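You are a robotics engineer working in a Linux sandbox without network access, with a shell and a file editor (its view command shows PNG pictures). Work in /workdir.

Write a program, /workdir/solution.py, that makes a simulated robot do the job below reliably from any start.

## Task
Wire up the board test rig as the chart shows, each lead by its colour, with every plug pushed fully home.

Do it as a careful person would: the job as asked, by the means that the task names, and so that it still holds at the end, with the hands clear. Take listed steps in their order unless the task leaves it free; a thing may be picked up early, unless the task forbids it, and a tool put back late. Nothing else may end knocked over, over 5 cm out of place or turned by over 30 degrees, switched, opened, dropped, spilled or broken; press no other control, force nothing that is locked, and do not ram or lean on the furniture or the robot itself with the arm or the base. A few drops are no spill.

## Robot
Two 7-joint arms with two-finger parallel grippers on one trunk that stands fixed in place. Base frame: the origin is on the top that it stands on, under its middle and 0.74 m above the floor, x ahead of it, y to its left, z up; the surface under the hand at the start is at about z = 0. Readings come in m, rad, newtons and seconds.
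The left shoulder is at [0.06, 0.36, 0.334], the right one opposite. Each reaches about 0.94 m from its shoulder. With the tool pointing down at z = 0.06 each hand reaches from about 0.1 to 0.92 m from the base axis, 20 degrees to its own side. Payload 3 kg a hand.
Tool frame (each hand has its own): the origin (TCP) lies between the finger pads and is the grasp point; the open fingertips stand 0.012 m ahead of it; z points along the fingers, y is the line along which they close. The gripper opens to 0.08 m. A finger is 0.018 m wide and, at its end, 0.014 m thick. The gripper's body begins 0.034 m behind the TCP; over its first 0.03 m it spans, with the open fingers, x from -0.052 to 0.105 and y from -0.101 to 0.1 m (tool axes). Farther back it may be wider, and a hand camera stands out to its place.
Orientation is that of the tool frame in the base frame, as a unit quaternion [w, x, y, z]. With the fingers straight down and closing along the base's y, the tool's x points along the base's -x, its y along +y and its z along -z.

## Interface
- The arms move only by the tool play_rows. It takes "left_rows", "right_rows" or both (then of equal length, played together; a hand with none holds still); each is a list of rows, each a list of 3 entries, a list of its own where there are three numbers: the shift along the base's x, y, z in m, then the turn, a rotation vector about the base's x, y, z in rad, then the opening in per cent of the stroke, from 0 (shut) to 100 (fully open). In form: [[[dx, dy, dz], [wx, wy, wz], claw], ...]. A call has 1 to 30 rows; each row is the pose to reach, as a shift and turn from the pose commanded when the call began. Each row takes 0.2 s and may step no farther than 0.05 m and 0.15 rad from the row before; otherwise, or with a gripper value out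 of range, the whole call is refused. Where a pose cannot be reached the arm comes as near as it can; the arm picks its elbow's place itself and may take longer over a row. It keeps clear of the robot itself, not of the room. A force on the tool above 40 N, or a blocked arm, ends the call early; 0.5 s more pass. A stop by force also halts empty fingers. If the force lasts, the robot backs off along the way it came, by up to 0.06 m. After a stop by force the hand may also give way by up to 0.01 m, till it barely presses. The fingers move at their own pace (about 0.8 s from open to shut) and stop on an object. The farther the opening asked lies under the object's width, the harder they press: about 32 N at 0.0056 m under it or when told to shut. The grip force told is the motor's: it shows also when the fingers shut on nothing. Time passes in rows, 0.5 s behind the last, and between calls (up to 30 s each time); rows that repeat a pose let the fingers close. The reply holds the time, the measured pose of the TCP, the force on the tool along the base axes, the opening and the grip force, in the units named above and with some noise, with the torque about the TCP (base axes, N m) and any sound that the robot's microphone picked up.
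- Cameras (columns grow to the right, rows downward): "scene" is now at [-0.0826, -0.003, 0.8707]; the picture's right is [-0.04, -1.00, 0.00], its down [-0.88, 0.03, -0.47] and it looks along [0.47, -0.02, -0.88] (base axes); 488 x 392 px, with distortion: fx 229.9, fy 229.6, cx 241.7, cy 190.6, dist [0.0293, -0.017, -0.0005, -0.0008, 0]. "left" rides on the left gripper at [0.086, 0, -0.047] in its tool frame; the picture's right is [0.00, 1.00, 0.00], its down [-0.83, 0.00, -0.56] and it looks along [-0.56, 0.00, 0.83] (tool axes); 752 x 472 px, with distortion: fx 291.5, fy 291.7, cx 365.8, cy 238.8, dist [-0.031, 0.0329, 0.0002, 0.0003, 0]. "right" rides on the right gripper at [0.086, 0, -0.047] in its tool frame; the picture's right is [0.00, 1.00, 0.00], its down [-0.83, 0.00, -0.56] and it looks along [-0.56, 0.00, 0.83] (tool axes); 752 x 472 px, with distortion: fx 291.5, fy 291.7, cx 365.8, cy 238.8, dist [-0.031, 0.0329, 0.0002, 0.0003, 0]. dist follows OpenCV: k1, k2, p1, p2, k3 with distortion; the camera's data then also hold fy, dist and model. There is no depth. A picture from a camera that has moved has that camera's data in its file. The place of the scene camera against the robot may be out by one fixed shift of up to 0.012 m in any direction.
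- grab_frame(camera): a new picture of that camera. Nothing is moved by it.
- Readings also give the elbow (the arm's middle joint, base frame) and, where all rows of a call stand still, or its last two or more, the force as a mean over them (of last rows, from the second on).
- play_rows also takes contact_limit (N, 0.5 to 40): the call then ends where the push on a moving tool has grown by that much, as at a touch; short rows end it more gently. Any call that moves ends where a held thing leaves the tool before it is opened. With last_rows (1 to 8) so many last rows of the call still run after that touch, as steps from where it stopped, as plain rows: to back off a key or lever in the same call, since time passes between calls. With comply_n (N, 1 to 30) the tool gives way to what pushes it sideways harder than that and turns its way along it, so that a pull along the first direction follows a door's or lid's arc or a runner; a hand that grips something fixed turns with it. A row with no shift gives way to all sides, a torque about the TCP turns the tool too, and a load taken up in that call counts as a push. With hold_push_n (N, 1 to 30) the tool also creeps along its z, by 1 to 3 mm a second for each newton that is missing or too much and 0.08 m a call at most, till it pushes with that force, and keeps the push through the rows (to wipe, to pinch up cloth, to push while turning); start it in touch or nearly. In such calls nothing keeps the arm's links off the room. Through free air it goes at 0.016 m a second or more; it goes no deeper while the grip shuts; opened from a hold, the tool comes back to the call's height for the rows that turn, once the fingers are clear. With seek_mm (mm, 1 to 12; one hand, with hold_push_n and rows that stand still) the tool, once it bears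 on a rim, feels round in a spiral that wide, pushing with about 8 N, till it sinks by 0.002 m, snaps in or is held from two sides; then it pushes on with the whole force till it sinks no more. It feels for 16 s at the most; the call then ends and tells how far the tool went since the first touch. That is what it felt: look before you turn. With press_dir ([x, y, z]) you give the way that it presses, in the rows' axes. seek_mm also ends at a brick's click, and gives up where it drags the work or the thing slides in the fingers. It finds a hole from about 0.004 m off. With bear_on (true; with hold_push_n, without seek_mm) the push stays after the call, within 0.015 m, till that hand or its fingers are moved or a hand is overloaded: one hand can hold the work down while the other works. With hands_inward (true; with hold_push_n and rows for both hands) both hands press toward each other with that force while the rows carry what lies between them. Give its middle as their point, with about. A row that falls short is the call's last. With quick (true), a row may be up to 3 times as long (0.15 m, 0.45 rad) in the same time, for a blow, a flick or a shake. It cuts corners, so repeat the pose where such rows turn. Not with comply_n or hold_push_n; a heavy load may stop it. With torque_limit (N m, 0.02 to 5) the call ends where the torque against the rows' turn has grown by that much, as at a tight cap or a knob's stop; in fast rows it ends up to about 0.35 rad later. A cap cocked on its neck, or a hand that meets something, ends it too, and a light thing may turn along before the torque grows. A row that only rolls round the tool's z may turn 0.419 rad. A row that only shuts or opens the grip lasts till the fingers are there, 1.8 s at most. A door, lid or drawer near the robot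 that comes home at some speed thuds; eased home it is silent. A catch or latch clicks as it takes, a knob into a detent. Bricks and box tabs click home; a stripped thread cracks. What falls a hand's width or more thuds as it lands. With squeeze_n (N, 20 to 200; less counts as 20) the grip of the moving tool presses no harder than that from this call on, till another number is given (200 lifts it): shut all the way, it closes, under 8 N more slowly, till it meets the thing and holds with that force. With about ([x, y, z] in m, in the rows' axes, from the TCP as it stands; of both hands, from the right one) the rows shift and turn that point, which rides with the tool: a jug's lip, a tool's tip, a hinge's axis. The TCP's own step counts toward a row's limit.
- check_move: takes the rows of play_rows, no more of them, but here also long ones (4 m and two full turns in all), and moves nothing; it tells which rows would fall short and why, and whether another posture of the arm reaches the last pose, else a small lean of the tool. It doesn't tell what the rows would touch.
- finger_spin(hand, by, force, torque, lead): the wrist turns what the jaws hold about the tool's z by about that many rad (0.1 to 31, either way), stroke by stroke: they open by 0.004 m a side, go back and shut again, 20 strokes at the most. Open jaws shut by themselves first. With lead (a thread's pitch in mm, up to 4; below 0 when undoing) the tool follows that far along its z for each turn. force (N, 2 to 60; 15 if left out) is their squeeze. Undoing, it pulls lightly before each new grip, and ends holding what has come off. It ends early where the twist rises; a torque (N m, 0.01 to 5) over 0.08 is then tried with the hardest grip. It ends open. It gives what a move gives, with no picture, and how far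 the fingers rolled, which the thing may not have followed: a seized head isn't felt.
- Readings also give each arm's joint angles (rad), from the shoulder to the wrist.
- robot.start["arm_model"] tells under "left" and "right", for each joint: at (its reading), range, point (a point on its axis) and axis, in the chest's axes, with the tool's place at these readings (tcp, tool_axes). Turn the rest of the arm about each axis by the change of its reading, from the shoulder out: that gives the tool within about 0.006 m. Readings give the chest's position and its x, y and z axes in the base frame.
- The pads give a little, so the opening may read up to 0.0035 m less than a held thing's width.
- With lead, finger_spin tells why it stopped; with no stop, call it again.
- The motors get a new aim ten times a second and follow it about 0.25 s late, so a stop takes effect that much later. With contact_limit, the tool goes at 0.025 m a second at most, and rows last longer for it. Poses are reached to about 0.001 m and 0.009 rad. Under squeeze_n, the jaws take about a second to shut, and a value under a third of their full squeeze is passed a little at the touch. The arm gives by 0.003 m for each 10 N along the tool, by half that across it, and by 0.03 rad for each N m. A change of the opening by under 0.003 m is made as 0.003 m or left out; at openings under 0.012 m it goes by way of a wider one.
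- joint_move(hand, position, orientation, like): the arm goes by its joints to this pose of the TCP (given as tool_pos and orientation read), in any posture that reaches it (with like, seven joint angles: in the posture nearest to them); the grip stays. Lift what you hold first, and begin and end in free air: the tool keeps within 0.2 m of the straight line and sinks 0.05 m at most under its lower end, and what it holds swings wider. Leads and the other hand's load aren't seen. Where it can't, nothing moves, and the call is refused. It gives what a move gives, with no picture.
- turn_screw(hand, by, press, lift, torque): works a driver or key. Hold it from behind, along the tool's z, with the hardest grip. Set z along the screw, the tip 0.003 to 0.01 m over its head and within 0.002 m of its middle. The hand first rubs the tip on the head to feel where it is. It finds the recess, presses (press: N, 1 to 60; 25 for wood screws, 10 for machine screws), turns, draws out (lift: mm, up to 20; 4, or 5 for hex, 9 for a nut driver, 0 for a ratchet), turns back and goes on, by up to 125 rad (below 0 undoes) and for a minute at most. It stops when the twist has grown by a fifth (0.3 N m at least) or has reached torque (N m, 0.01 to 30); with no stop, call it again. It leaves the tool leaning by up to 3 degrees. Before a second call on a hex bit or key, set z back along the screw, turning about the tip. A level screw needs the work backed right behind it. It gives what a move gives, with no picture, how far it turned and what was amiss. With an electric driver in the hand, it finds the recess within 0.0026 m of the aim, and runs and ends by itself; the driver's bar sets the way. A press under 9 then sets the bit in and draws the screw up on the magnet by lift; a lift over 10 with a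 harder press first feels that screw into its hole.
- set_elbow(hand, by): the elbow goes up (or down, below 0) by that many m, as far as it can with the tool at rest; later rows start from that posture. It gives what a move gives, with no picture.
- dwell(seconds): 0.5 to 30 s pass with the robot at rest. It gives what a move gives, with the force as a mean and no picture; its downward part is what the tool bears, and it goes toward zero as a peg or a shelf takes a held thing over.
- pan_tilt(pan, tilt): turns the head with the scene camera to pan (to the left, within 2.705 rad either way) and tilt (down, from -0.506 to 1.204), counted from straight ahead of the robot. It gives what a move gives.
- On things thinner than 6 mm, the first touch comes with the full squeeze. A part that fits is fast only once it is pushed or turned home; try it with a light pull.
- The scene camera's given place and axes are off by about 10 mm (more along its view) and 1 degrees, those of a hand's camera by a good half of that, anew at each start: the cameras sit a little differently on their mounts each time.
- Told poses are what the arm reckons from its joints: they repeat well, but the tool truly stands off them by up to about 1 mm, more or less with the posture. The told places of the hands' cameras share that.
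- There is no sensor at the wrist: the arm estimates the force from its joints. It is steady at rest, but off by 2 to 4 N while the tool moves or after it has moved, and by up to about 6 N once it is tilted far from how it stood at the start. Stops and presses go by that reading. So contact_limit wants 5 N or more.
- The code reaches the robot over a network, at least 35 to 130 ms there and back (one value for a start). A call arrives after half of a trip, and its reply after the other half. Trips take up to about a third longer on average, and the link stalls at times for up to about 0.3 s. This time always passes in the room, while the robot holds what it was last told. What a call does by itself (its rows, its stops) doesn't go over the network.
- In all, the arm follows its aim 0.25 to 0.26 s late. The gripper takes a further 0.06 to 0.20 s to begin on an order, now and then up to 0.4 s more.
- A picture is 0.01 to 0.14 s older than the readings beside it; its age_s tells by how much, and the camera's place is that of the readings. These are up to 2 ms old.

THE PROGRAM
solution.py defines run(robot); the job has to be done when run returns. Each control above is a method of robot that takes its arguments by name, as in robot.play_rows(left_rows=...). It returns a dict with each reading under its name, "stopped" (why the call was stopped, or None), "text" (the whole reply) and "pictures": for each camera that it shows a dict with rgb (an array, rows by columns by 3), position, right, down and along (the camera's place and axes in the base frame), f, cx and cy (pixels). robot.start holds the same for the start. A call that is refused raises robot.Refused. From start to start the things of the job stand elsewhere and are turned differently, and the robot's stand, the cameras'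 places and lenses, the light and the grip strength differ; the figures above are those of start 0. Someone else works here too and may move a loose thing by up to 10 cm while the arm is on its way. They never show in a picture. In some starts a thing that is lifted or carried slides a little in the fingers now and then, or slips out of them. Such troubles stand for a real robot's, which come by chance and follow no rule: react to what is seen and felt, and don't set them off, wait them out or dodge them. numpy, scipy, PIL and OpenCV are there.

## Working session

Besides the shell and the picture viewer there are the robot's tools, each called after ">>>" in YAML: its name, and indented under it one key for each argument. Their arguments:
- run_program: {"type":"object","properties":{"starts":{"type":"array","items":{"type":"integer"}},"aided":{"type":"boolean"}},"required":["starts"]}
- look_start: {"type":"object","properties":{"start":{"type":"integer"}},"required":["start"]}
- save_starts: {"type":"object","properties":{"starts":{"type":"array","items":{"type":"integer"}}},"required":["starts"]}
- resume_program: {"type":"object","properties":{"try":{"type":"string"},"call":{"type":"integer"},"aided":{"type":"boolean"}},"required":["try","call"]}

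Start 0 reads:
clock: 0.0
left_tool_pos: [0.5459, 0.3328, 0.2818]
left_orientation: [0.0, 0.0, 1.0, 0.0]
left_force: [0.0, 0.0, 0.0]
left_ft_torque: [0.0, 0.0, 0.0]
left_finger_gap: 0.0801
left_finger_force: 0.1
left_joint angles: [0.023, -0.12, 0.033, 2.347, 0.005, 0.913, 0.052]
left_elbow: [0.1041, 0.3561, 0.6582]
right_tool_pos: [0.5711, -0.1816, 0.3712]
right_orientation: [0.0, 0.0, 1.0, 0.0]
right_force: [0.0, 0.0, 0.0]
right_ft_torque: [0.0, 0.0, 0.0]
right_finger_gap: 0.0801
right_finger_force: 0.0
right_joint angles: [0.255, -0.047, 0.079, 2.023, 0.003, 1.166, 0.333]
right_elbow: [0.124, -0.3369, 0.654]
chest position: [-0.0001, 0.0001, 0.334]
chest axes: [[1.0, 0.0, 0.0], [0.0, 1.0, 0.0], [0.0, 0.0, 1.0]]
head pan, tilt: [-0.038, 1.077]
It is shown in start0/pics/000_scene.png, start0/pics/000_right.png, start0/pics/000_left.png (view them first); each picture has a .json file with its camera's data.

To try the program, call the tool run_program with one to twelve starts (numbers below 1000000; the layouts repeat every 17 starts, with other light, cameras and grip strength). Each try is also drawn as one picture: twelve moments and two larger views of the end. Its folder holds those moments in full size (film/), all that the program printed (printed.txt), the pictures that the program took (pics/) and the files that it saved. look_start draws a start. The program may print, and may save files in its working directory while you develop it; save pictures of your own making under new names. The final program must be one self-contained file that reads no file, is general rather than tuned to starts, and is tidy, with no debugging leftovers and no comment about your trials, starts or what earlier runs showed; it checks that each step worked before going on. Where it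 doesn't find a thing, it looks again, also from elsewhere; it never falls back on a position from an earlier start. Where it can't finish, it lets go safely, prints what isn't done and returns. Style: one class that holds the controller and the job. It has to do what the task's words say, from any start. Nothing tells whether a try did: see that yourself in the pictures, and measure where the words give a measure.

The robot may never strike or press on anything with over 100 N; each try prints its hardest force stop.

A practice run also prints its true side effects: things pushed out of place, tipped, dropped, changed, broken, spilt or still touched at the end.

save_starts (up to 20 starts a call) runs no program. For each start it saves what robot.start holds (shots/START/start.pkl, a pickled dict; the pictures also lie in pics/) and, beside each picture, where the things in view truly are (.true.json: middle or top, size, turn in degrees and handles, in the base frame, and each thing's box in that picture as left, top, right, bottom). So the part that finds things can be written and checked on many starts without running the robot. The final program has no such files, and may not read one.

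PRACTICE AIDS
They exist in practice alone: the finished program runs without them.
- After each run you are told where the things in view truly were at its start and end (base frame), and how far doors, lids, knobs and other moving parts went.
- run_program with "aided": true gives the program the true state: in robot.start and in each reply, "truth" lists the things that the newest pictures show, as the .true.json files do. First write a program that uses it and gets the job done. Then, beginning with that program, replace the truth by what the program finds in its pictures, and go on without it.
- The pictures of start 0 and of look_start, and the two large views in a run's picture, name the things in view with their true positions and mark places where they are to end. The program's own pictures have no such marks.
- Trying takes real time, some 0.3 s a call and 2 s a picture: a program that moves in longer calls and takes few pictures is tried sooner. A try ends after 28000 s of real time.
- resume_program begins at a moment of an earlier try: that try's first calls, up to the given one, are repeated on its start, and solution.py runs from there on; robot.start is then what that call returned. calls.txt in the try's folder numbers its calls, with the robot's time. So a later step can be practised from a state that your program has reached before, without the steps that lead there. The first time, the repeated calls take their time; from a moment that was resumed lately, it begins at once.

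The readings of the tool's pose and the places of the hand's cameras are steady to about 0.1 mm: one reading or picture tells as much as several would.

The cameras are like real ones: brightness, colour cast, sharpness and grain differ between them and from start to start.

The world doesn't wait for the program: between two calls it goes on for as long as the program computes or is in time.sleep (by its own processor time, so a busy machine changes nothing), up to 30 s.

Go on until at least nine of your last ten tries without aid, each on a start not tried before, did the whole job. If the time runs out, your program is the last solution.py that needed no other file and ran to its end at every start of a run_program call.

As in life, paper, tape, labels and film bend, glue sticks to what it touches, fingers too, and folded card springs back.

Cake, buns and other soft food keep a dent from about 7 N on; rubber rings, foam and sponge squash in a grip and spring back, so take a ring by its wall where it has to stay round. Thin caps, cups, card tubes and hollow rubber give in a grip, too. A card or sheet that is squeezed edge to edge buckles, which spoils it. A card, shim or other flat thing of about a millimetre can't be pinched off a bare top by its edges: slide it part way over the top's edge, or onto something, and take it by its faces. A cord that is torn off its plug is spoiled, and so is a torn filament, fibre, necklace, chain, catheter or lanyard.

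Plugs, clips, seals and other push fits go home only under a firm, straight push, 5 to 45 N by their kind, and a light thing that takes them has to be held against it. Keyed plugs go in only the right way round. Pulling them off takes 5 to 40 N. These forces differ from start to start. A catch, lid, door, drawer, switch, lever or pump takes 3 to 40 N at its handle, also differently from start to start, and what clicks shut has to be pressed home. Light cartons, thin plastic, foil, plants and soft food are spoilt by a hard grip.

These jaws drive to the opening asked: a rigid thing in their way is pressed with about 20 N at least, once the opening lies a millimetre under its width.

```bash
cd /workdir && ls -laR . | head -50 && cat start0/pics/*.json
```

```text
.:
total 16
drwxr-xr-x  4 agent agent 4096 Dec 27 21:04 .
drwxr-xr-x 22 root  root  4096 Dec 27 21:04 ..
drwxr-xr-x  2 agent agent 4096 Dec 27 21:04 pics
drwxr-xr-x  3 agent agent 4096 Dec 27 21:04 start0

./pics:
total 8
drwxr-xr-x 2 agent agent 4096 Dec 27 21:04 .
drwxr-xr-x 4 agent agent 4096 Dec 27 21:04 ..

./start0:
total 12
drwxr-xr-x 3 agent agent 4096 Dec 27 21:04 .
drwxr-xr-x 4 agent agent 4096 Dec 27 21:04 ..
drwxr-xr-x 2 agent agent 4096 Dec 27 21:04 pics

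./start0/pics:
total 1132
drwxr-xr-x 2 agent agent   4096 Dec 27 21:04 .
drwxr-xr-x 3 agent agent   4096 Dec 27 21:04 ..
-rw-r--r-- 1 agent agent    272 Jan  1  1970 000_left.json
-rw-r--r-- 1 agent agent 367115 Jan  1  1970 000_left.png
-rw-r--r-- 1 agent agent    273 Jan  1  1970 000_right.json
-rw-r--r-- 1 agent agent 504398 Jan  1  1970 000_right.png
-rw-r--r-- 1 agent agent    278 Jan  1  1970 000_scene.json
-rw-r--r-- 1 agent agent 258822 Jan  1  1970 000_scene.png
{"position": [0.4598, 0.3333, 0.3298], "right": [0.0001, 1.0, 0.0009], "down": [0.8261, -0.0006, 0.5634], "along": [0.5634, 0.0007, -0.8261], "f": 291.5, "cx": 365.8, "cy": 238.8, "fy": 291.7, "dist": [-0.031, 0.0329, 0.0002, 0.0003, 0], "model": "radial", "age_s": 0.042}{"position": [0.4855, -0.1818, 0.4182], "right": [0.0006, 1.0, 0.0011], "down": [0.8261, -0.0011, 0.5635], "along": [0.5635, 0.0006, -0.8261], "f": 291.5, "cx": 365.8, "cy": 238.8, "fy": 291.7, "dist": [-0.031, 0.0329, 0.0002, 0.0003, 0], "model": "radial", "age_s": 0.038}{"position": [-0.0826, -0.003, 0.8707], "right": [-0.0384, -0.9993, 0.0], "down": [-0.8802, 0.0338, -0.4734], "along": [0.473, -0.0182, -0.8809], "f": 229.9, "cx": 241.7, "cy": 190.6, "fy": 229.6, "dist": [0.0293, -0.017, -0.0005, -0.0008, 0], "model": "radial", "age_s": 0.028}
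```

View /workdir/start0/pics/000_scene.png

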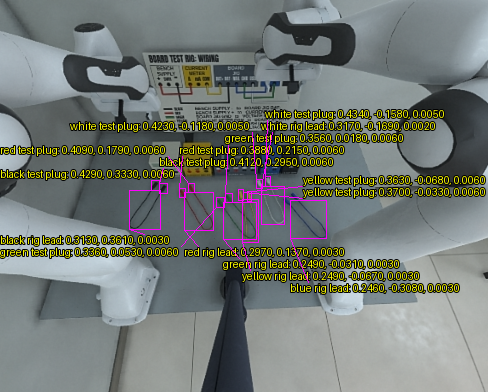

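View /workdir/start0/pics/000_right.png

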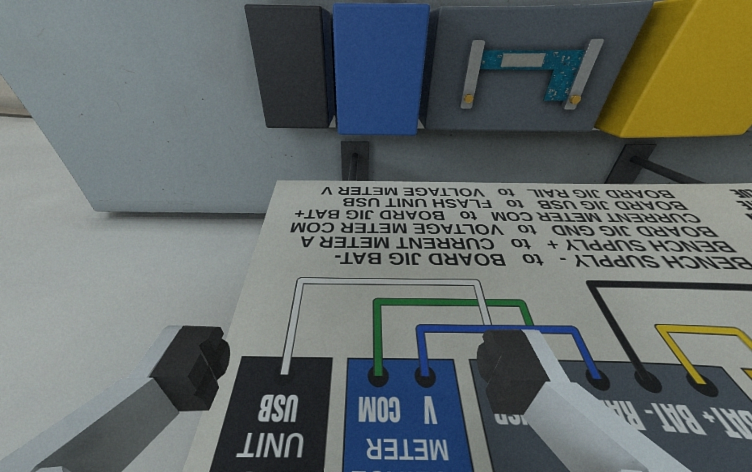

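View /workdir/start0/pics/000_left.png

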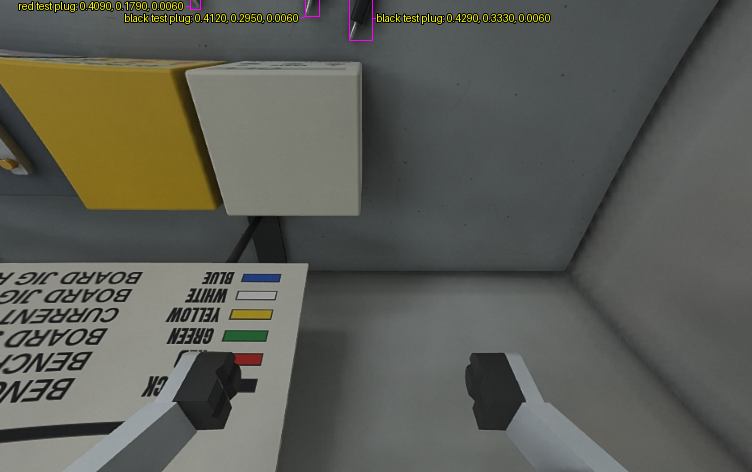

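>>> save_starts:
  starts: [0,1,2,3,4,5,6,7,8,9,10,11,12,13,14,15,16]

```text
shots/0: start.pkl, pics/000_scene.true.json, pics/000_right.true.json, pics/000_left.true.json
shots/1: start.pkl, pics/000_scene.true.json, pics/000_right.true.json, pics/000_left.true.json
shots/2: start.pkl, pics/000_scene.true.json, pics/000_right.true.json, pics/000_left.true.json
shots/3: start.pkl, pics/000_scene.true.json, pics/000_right.true.json, pics/000_left.true.json
shots/4: start.pkl, pics/000_scene.true.json, pics/000_right.true.json, pics/000_left.true.json
shots/5: start.pkl, pics/000_scene.true.json, pics/000_right.true.json, pics/000_left.true.json
shots/6: start.pkl, pics/000_scene.true.json, pics/000_right.true.json, pics/000_left.true.json
shots/7: start.pkl, pics/000_scene.true.json, pics/000_right.true.json, pics/000_left.true.json
shots/8: start.pkl, pics/000_scene.true.json, pics/000_right.true.json, pics/000_left.true.json
shots/9: start.pkl, pics/000_scene.true.json, pics/000_right.true.json, pics/000_left.true.json
shots/10: start.pkl, pics/000_scene.true.json, pics/000_right.true.json, pics/000_left.true.json
shots/11: start.pkl, pics/000_scene.true.json, pics/000_right.true.json, pics/000_left.true.json
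shots/12: start.pkl, pics/000_scene.true.json, pics/000_right.true.json, pics/000_left.true.json
shots/13: start.pkl, pics/000_scene.true.json, pics/000_right.true.json, pics/000_left.true.json
shots/14: start.pkl, pics/000_scene.true.json, pics/000_right.true.json, pics/000_left.true.json
shots/15: start.pkl, pics/000_scene.true.json, pics/000_right.true.json, pics/000_left.true.json
shots/16: start.pkl, pics/000_scene.true.json, pics/000_right.true.json, pics/000_left.true.json
```

```bash
cd /workdir && nproc && free -g && python3 -c "
import sys, numpy, scipy, cv2, PIL
print(sys.version, numpy.__version__, scipy.__version__, cv2.__version__, PIL.__version__)"; pip list 2>/dev/null | head -50; fc-list | head
```

```text
2
               total        used        free      shared  buff/cache   available
Mem:               3           0           3           0           0           3
Swap:              0           0           0
3.13.15 (main, Aug  5 2026, 12:25:43) [GCC 15.3.0] 2.3.5 1.16.1 4.12.0 12.3.0bash: fc-list: command not found
```

```bash
cd /workdir && ls -R shots/0 && cat shots/0/pics/000_scene.true.json | python3 -m json.tool --compact | head -c 8000; echo; python3 -c "
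import pickle
d=pickle.load(open('shots/0/start.pkl','rb'))
for k,v in d.items():
    if k=='pictures':
        for c,p in v.items(): print(c,{kk:(vv if kk!='rgb' else vv.shape) for kk,vv in p.items()})
    else: print(k,':',v)
"
```

```text
shots/0:
pics
start.pkl

shots/0/pics:
000_left.json
000_left.png
000_left.true.json
000_right.json
000_right.png
000_right.true.json
000_scene.json
000_scene.png
000_scene.true.json
{"time_s":0.0,"things":[{"name":"black rig lead","centre":[0.313,0.361,0.003],"corners":[[0.407,0.343,0.006],[0.249,0.406,0.002],[0.237,0.378,0.002],[0.39,0.304,0.006]],"top_z":0.006,"box":[129,190,160,229]},{"name":"black test plug","centre":[0.429,0.333,0.006],"size":[0.012,0.012,0.052],"yaw":-114.0,"tilt":90,"foot_top_z":[0.0,0.012],"box":[151,180,159,190]},{"name":"black test plug","centre":[0.412,0.295,0.006],"size":[0.012,0.012,0.052],"yaw":-114.0,"tilt":90,"foot_top_z":[0.0,0.012],"box":[159,183,167,193]},{"name":"red rig lead","centre":[0.297,0.137,0.003],"corners":[[0.389,0.167,0.006],[0.367,0.203,0.006],[0.218,0.108,0.002],[0.235,0.083,0.002]],"top_z":0.006,"box":[184,192,213,230]},{"name":"red test plug","centre":[0.388,0.215,0.006],"size":[0.012,0.012,0.052],"yaw":-59.0,"tilt":90,"foot_top_z":[0.0,0.012],"box":[179,188,185,197]},{"name":"red test plug","centre":[0.409,0.179,0.006],"size":[0.012,0.012,0.052],"yaw":-59.0,"tilt":90,"foot_top_z":[0.0,0.012],"box":[188,183,194,192]},{"name":"green rig lead","centre":[0.249,-0.031,0.003],"corners":[[0.337,0.004,0.006],[0.315,0.04,0.006],[0.178,-0.061,0.006],[0.194,-0.087,0.003]],"top_z":0.006,"box":[223,202,256,239]},{"name":"green test plug","centre":[0.336,0.053,0.006],"size":[0.012,0.012,0.052],"yaw":-58.0,"tilt":90,"foot_top_z":[0.0,0.012],"box":[216,197,224,207]},{"name":"green test plug","centre":[0.356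,0.018,0.006],"size":[0.012,0.012,0.052],"yaw":-55.0,"tilt":90,"foot_top_z":[0.0,0.012],"box":[225,193,232,202]},{"name":"yellow rig lead","centre":[0.249,-0.067,0.003],"corners":[[0.339,-0.072,0.006],[0.346,-0.039,0.006],[0.17,-0.053,0.002],[0.171,-0.085,0.002]],"top_z":0.006,"box":[242,199,258,242]},{"name":"yellow test plug","centre":[0.37,-0.033,0.006],"size":[0.012,0.012,0.052],"yaw":-76.0,"tilt":90,"foot_top_z":[0.0,0.012],"box":[238,189,243,200]},{"name":"yellow test plug","centre":[0.363,-0.068,0.006],"size":[0.012,0.012,0.052],"yaw":-82.0,"tilt":90,"foot_top_z":[0.0,0.012],"box":[247,191,251,201]},{"name":"white rig lead","centre":[0.317,-0.169,0.002],"corners":[[0.413,-0.164,0.005],[0.402,-0.124,0.005],[0.239,-0.174,0.002],[0.248,-0.204,0.002]],"top_z":0.005,"box":[261,186,284,224]},{"name":"white test plug","centre":[0.423,-0.118,0.005],"size":[0.016,0.01,0.047],"yaw":-75.0,"tilt":90,"foot_top_z":[0.0,0.01],"box":[256,179,262,188]},{"name":"white test plug","centre":[0.434,-0.158,0.005],"size":[0.016,0.01,0.047],"yaw":-75.0,"tilt":90,"foot_top_z":[0.0,0.01],"box":[265,176,270,186]},{"name":"blue rig lead","centre":[0.246,-0.308,0.003],"corners":[[0.336,-0.274,0.006],[0.313,-0.239,0.006],[0.17,-0.34,0.002],[0.183,-0.362,0.002]],"top_z":0.006,"box":[290,200,326,238]}]}

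stopped : None
text : clock: 0.0
left_tool_pos: [0.5459, 0.3328, 0.2818]
left_orientation: [0.0, 0.0, 1.0, 0.0]
left_force: [0.0, 0.0, 0.0]
left_ft_torque: [0.0, 0.0, 0.0]
left_finger_gap: 0.0801
left_finger_force: 0.1
left_joint angles: [0.023, -0.12, 0.033, 2.347, 0.005, 0.913, 0.052]
left_elbow: [0.1041, 0.3561, 0.6582]
right_tool_pos: [0.5711, -0.1816, 0.3712]
right_orientation: [0.0, 0.0, 1.0, 0.0]
right_force: [0.0, 0.0, 0.0]
right_ft_torque: [0.0, 0.0, 0.0]
right_finger_gap: 0.0801
right_finger_force: 0.0
right_joint angles: [0.255, -0.047, 0.079, 2.023, 0.003, 1.166, 0.333]
right_elbow: [0.124, -0.3369, 0.654]
chest position: [-0.0001, 0.0001, 0.334]
chest axes: [[1.0, 0.0, 0.0], [0.0, 1.0, 0.0], [0.0, 0.0, 1.0]]
head pan, tilt: [-0.038, 1.077]
clock : 0.0
left_tool_pos : [0.5459, 0.3328, 0.2818]
left_orientation : [0.0, 0.0, 1.0, 0.0]
left_force : [0.0, 0.0, 0.0]
left_ft_torque : [0.0, 0.0, 0.0]
left_finger_gap : 0.0801
left_finger_force : 0.1
left_joint angles : [0.023, -0.12, 0.033, 2.347, 0.005, 0.913, 0.052]
left_elbow : [0.1041, 0.3561, 0.6582]
right_tool_pos : [0.5711, -0.1816, 0.3712]
right_orientation : [0.0, 0.0, 1.0, 0.0]
right_force : [0.0, 0.0, 0.0]
right_ft_torque : [0.0, 0.0, 0.0]
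right_finger_gap : 0.0801
right_finger_force : 0.0
right_joint angles : [0.255, -0.047, 0.079, 2.023, 0.003, 1.166, 0.333]
right_elbow : [0.124, -0.3369, 0.654]
chest position : [-0.0001, 0.0001, 0.334]
chest axes : [[1.0, 0.0, 0.0], [0.0, 1.0, 0.0], [0.0, 0.0, 1.0]]
head pan, tilt : [-0.038, 1.077]
scene {'position': array([-0.0826, -0.003 ,  0.8707]), 'right': array([-0.0384, -0.9993,  0.    ]), 'down': array([-0.8802,  0.0338, -0.4734]), 'along': array([ 0.473 , -0.0182, -0.8809]), 'f': 229.9, 'cx': 241.7, 'cy': 190.6, 'fy': 229.6, 'dist': array([ 0.0293, -0.017 , -0.0005, -0.0008,  0.    ]), 'model': 'radial', 'age_s': 0.028, 'rgb': (392, 488, 3)}
right {'position': array([ 0.4855, -0.1818,  0.4182]), 'right': array([6.0e-04, 1.0e+00, 1.1e-03]), 'down': array([ 0.8261, -0.0011,  0.5635]), 'along': array([ 5.635e-01,  6.000e-04, -8.261e-01]), 'f': 291.5, 'cx': 365.8, 'cy': 238.8, 'fy': 291.7, 'dist': array([-0.031 ,  0.0329,  0.0002,  0.0003,  0.    ]), 'model': 'radial', 'age_s': 0.038, 'rgb': (472, 752, 3)}
left {'position': array([0.4598, 0.3333, 0.3298]), 'right': array([1.e-04, 1.e+00, 9.e-04]), 'down': array([ 8.261e-01, -6.000e-04,  5.634e-01]), 'along': array([ 5.634e-01,  7.000e-04, -8.261e-01]), 'f': 291.5, 'cx': 365.8, 'cy': 238.8, 'fy': 291.7, 'dist': array([-0.031 ,  0.0329,  0.0002,  0.0003,  0.    ]), 'model': 'radial', 'age_s': 0.042, 'rgb': (472, 752, 3)}
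arm_model : {'left': {'at': [0.02269, -0.11973, 0.03281, 2.34712, 0.00506, 0.91368, 0.05236], 'range': [[-2.86234, 2.86234], [-1.72788, 1.72788], [-2.86234, 2.86234], [0.10472, 3.03687], [-2.86234, 2.86234], [-0.57596, 3.12414], [-3.64774, 2.07694]], 'point': [[0.06, 0.36, 0.0], [0.06, 0.36, 0.0], [0.0223, 0.3609, 0.3138], [0.104, 0.3563, 0.3236], [0.458, 0.3374, 0.1546], [0.458, 0.3374, 0.1546], [0.546, 0.3328, 0.0476]], 'axis': [[0.0, 0.0, -1.0], [0.0227, 0.9997, 0.0], [0.1194, -0.0027, -0.9928], [0.0552, 0.9985, 0.0039], [-0.791, 0.0414, 0.6105], [0.0522, 0.9986, -0.0001], [-0.0005, 0.0001, 1.0]], 'slides': [False, False, False, False, False, False, False], 'tcp': [0.546, 0.3328, -0.0524], 'tool_axes': [[-1.0, -0.0002, -0.0005], [-0.0002, 1.0, -0.0001], [0.0005, -0.0001, -1.0]]}, 'right': {'at': [0.25534, -0.04643, 0.07924, 2.02231, 0.00384, 1.16501, 0.33301], 'range': [[-2.86234, 2.86234], [-1.72788, 1.72788], [-2.86234, 2.86234], [0.10472, 3.03687], [-2.86234, 2.86234], [-0.57596, 3.12414], [-3.64774, 2.07694]], 'point': [[0.06, -0.36, 0.0], [0.06, -0.36, 0.0], [0.0458, -0.3637, 0.3157], [0.1237, -0.3366, 0.3195], [0.4878, -0.2103, 0.244], [0.4878, -0.2103, 0.244], [0.571, -0.1816, 0.137]], 'axis': [[0.0, 0.0, 1.0], [-0.2526, 0.9676, 0.0], [-0.0449, -0.0117, 0.9989], [-0.3283, 0.9446, -0.0037], [0.8686, 0.3004, -0.3942], [-0.3269, 0.9451, -0.0001], [0.0006, 0.0001, -1.0]], 'slides': [False, False, False, False, False, False, False], 'tcp': [0.5711, -0.1816, 0.037], 'tool_axes': [[-1.0, 0.0001, -0.0006], [0.0001, 1.0, 0.0001], [0.0006, 0.0001, -1.0]]}}
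```

```bash
cd /workdir && python3 -c "
from PIL import Image
im=Image.open('shots/0/pics/000_scene.png'); print(im.size)
im.crop((100,20,380,270)).resize((1120,1000),Image.LANCZOS).save('/tmp/a.png')
"
```

```text
(488, 392)
```

View /tmp/a.png

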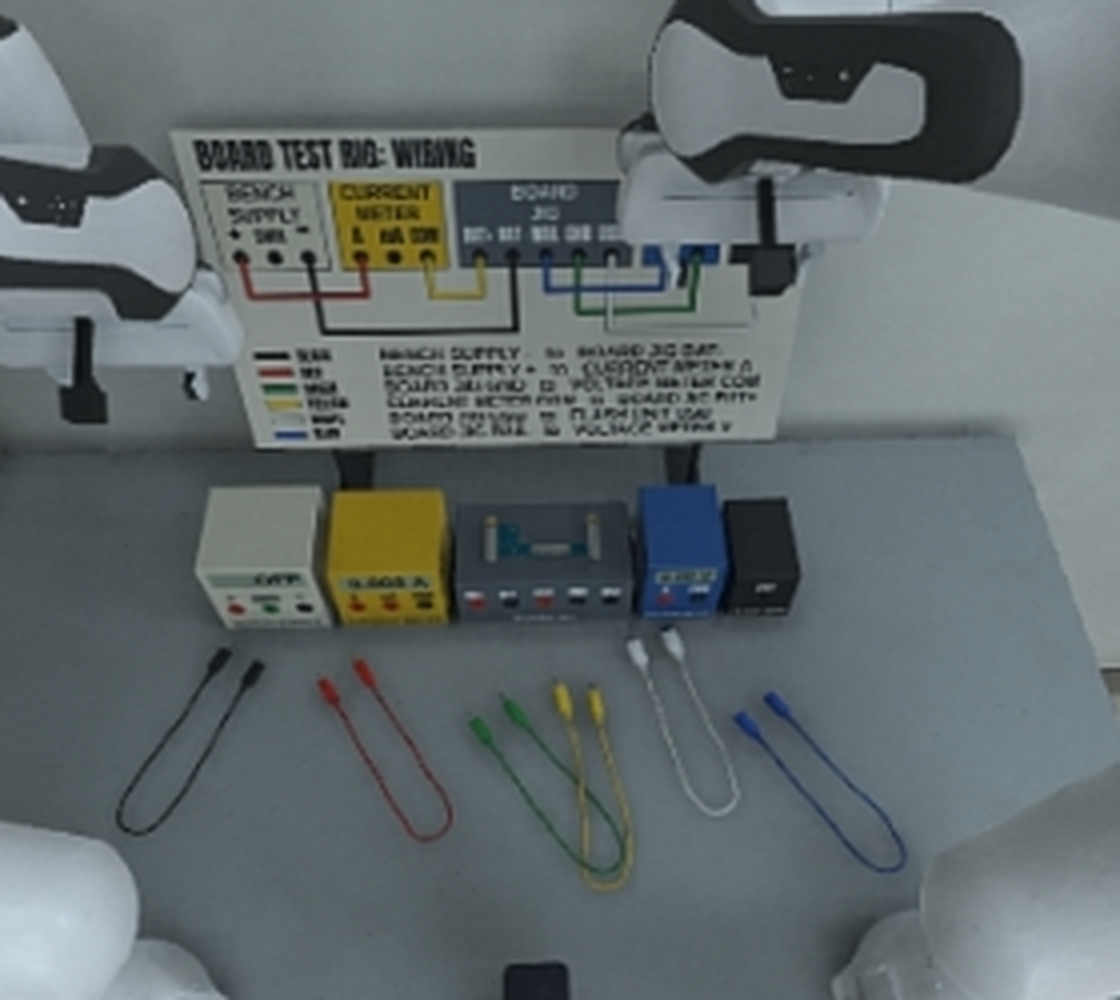

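```bash
cd /workdir && python3 -c "
from PIL import Image, ImageDraw
for k,grp in enumerate([[1,2,3,4],[5,6,7,8],[9,10,11,12],[13,14,15,16]]):
    W=Image.new('RGB',(1800,1560))
    for i,s in enumerate(grp):
        im=Image.open(f'shots/{s}/pics/000_scene.png')
        c=im.crop((90,10,390,270)).resize((900,780),Image.LANCZOS)
        ImageDraw.Draw(c).text((5,5),str(s),fill=(255,0,0))
        W.paste(c,((i%2)*900,(i//2)*780))
    W.save(f'/tmp/g{k}.png')
"
```

```text
(no output)
```

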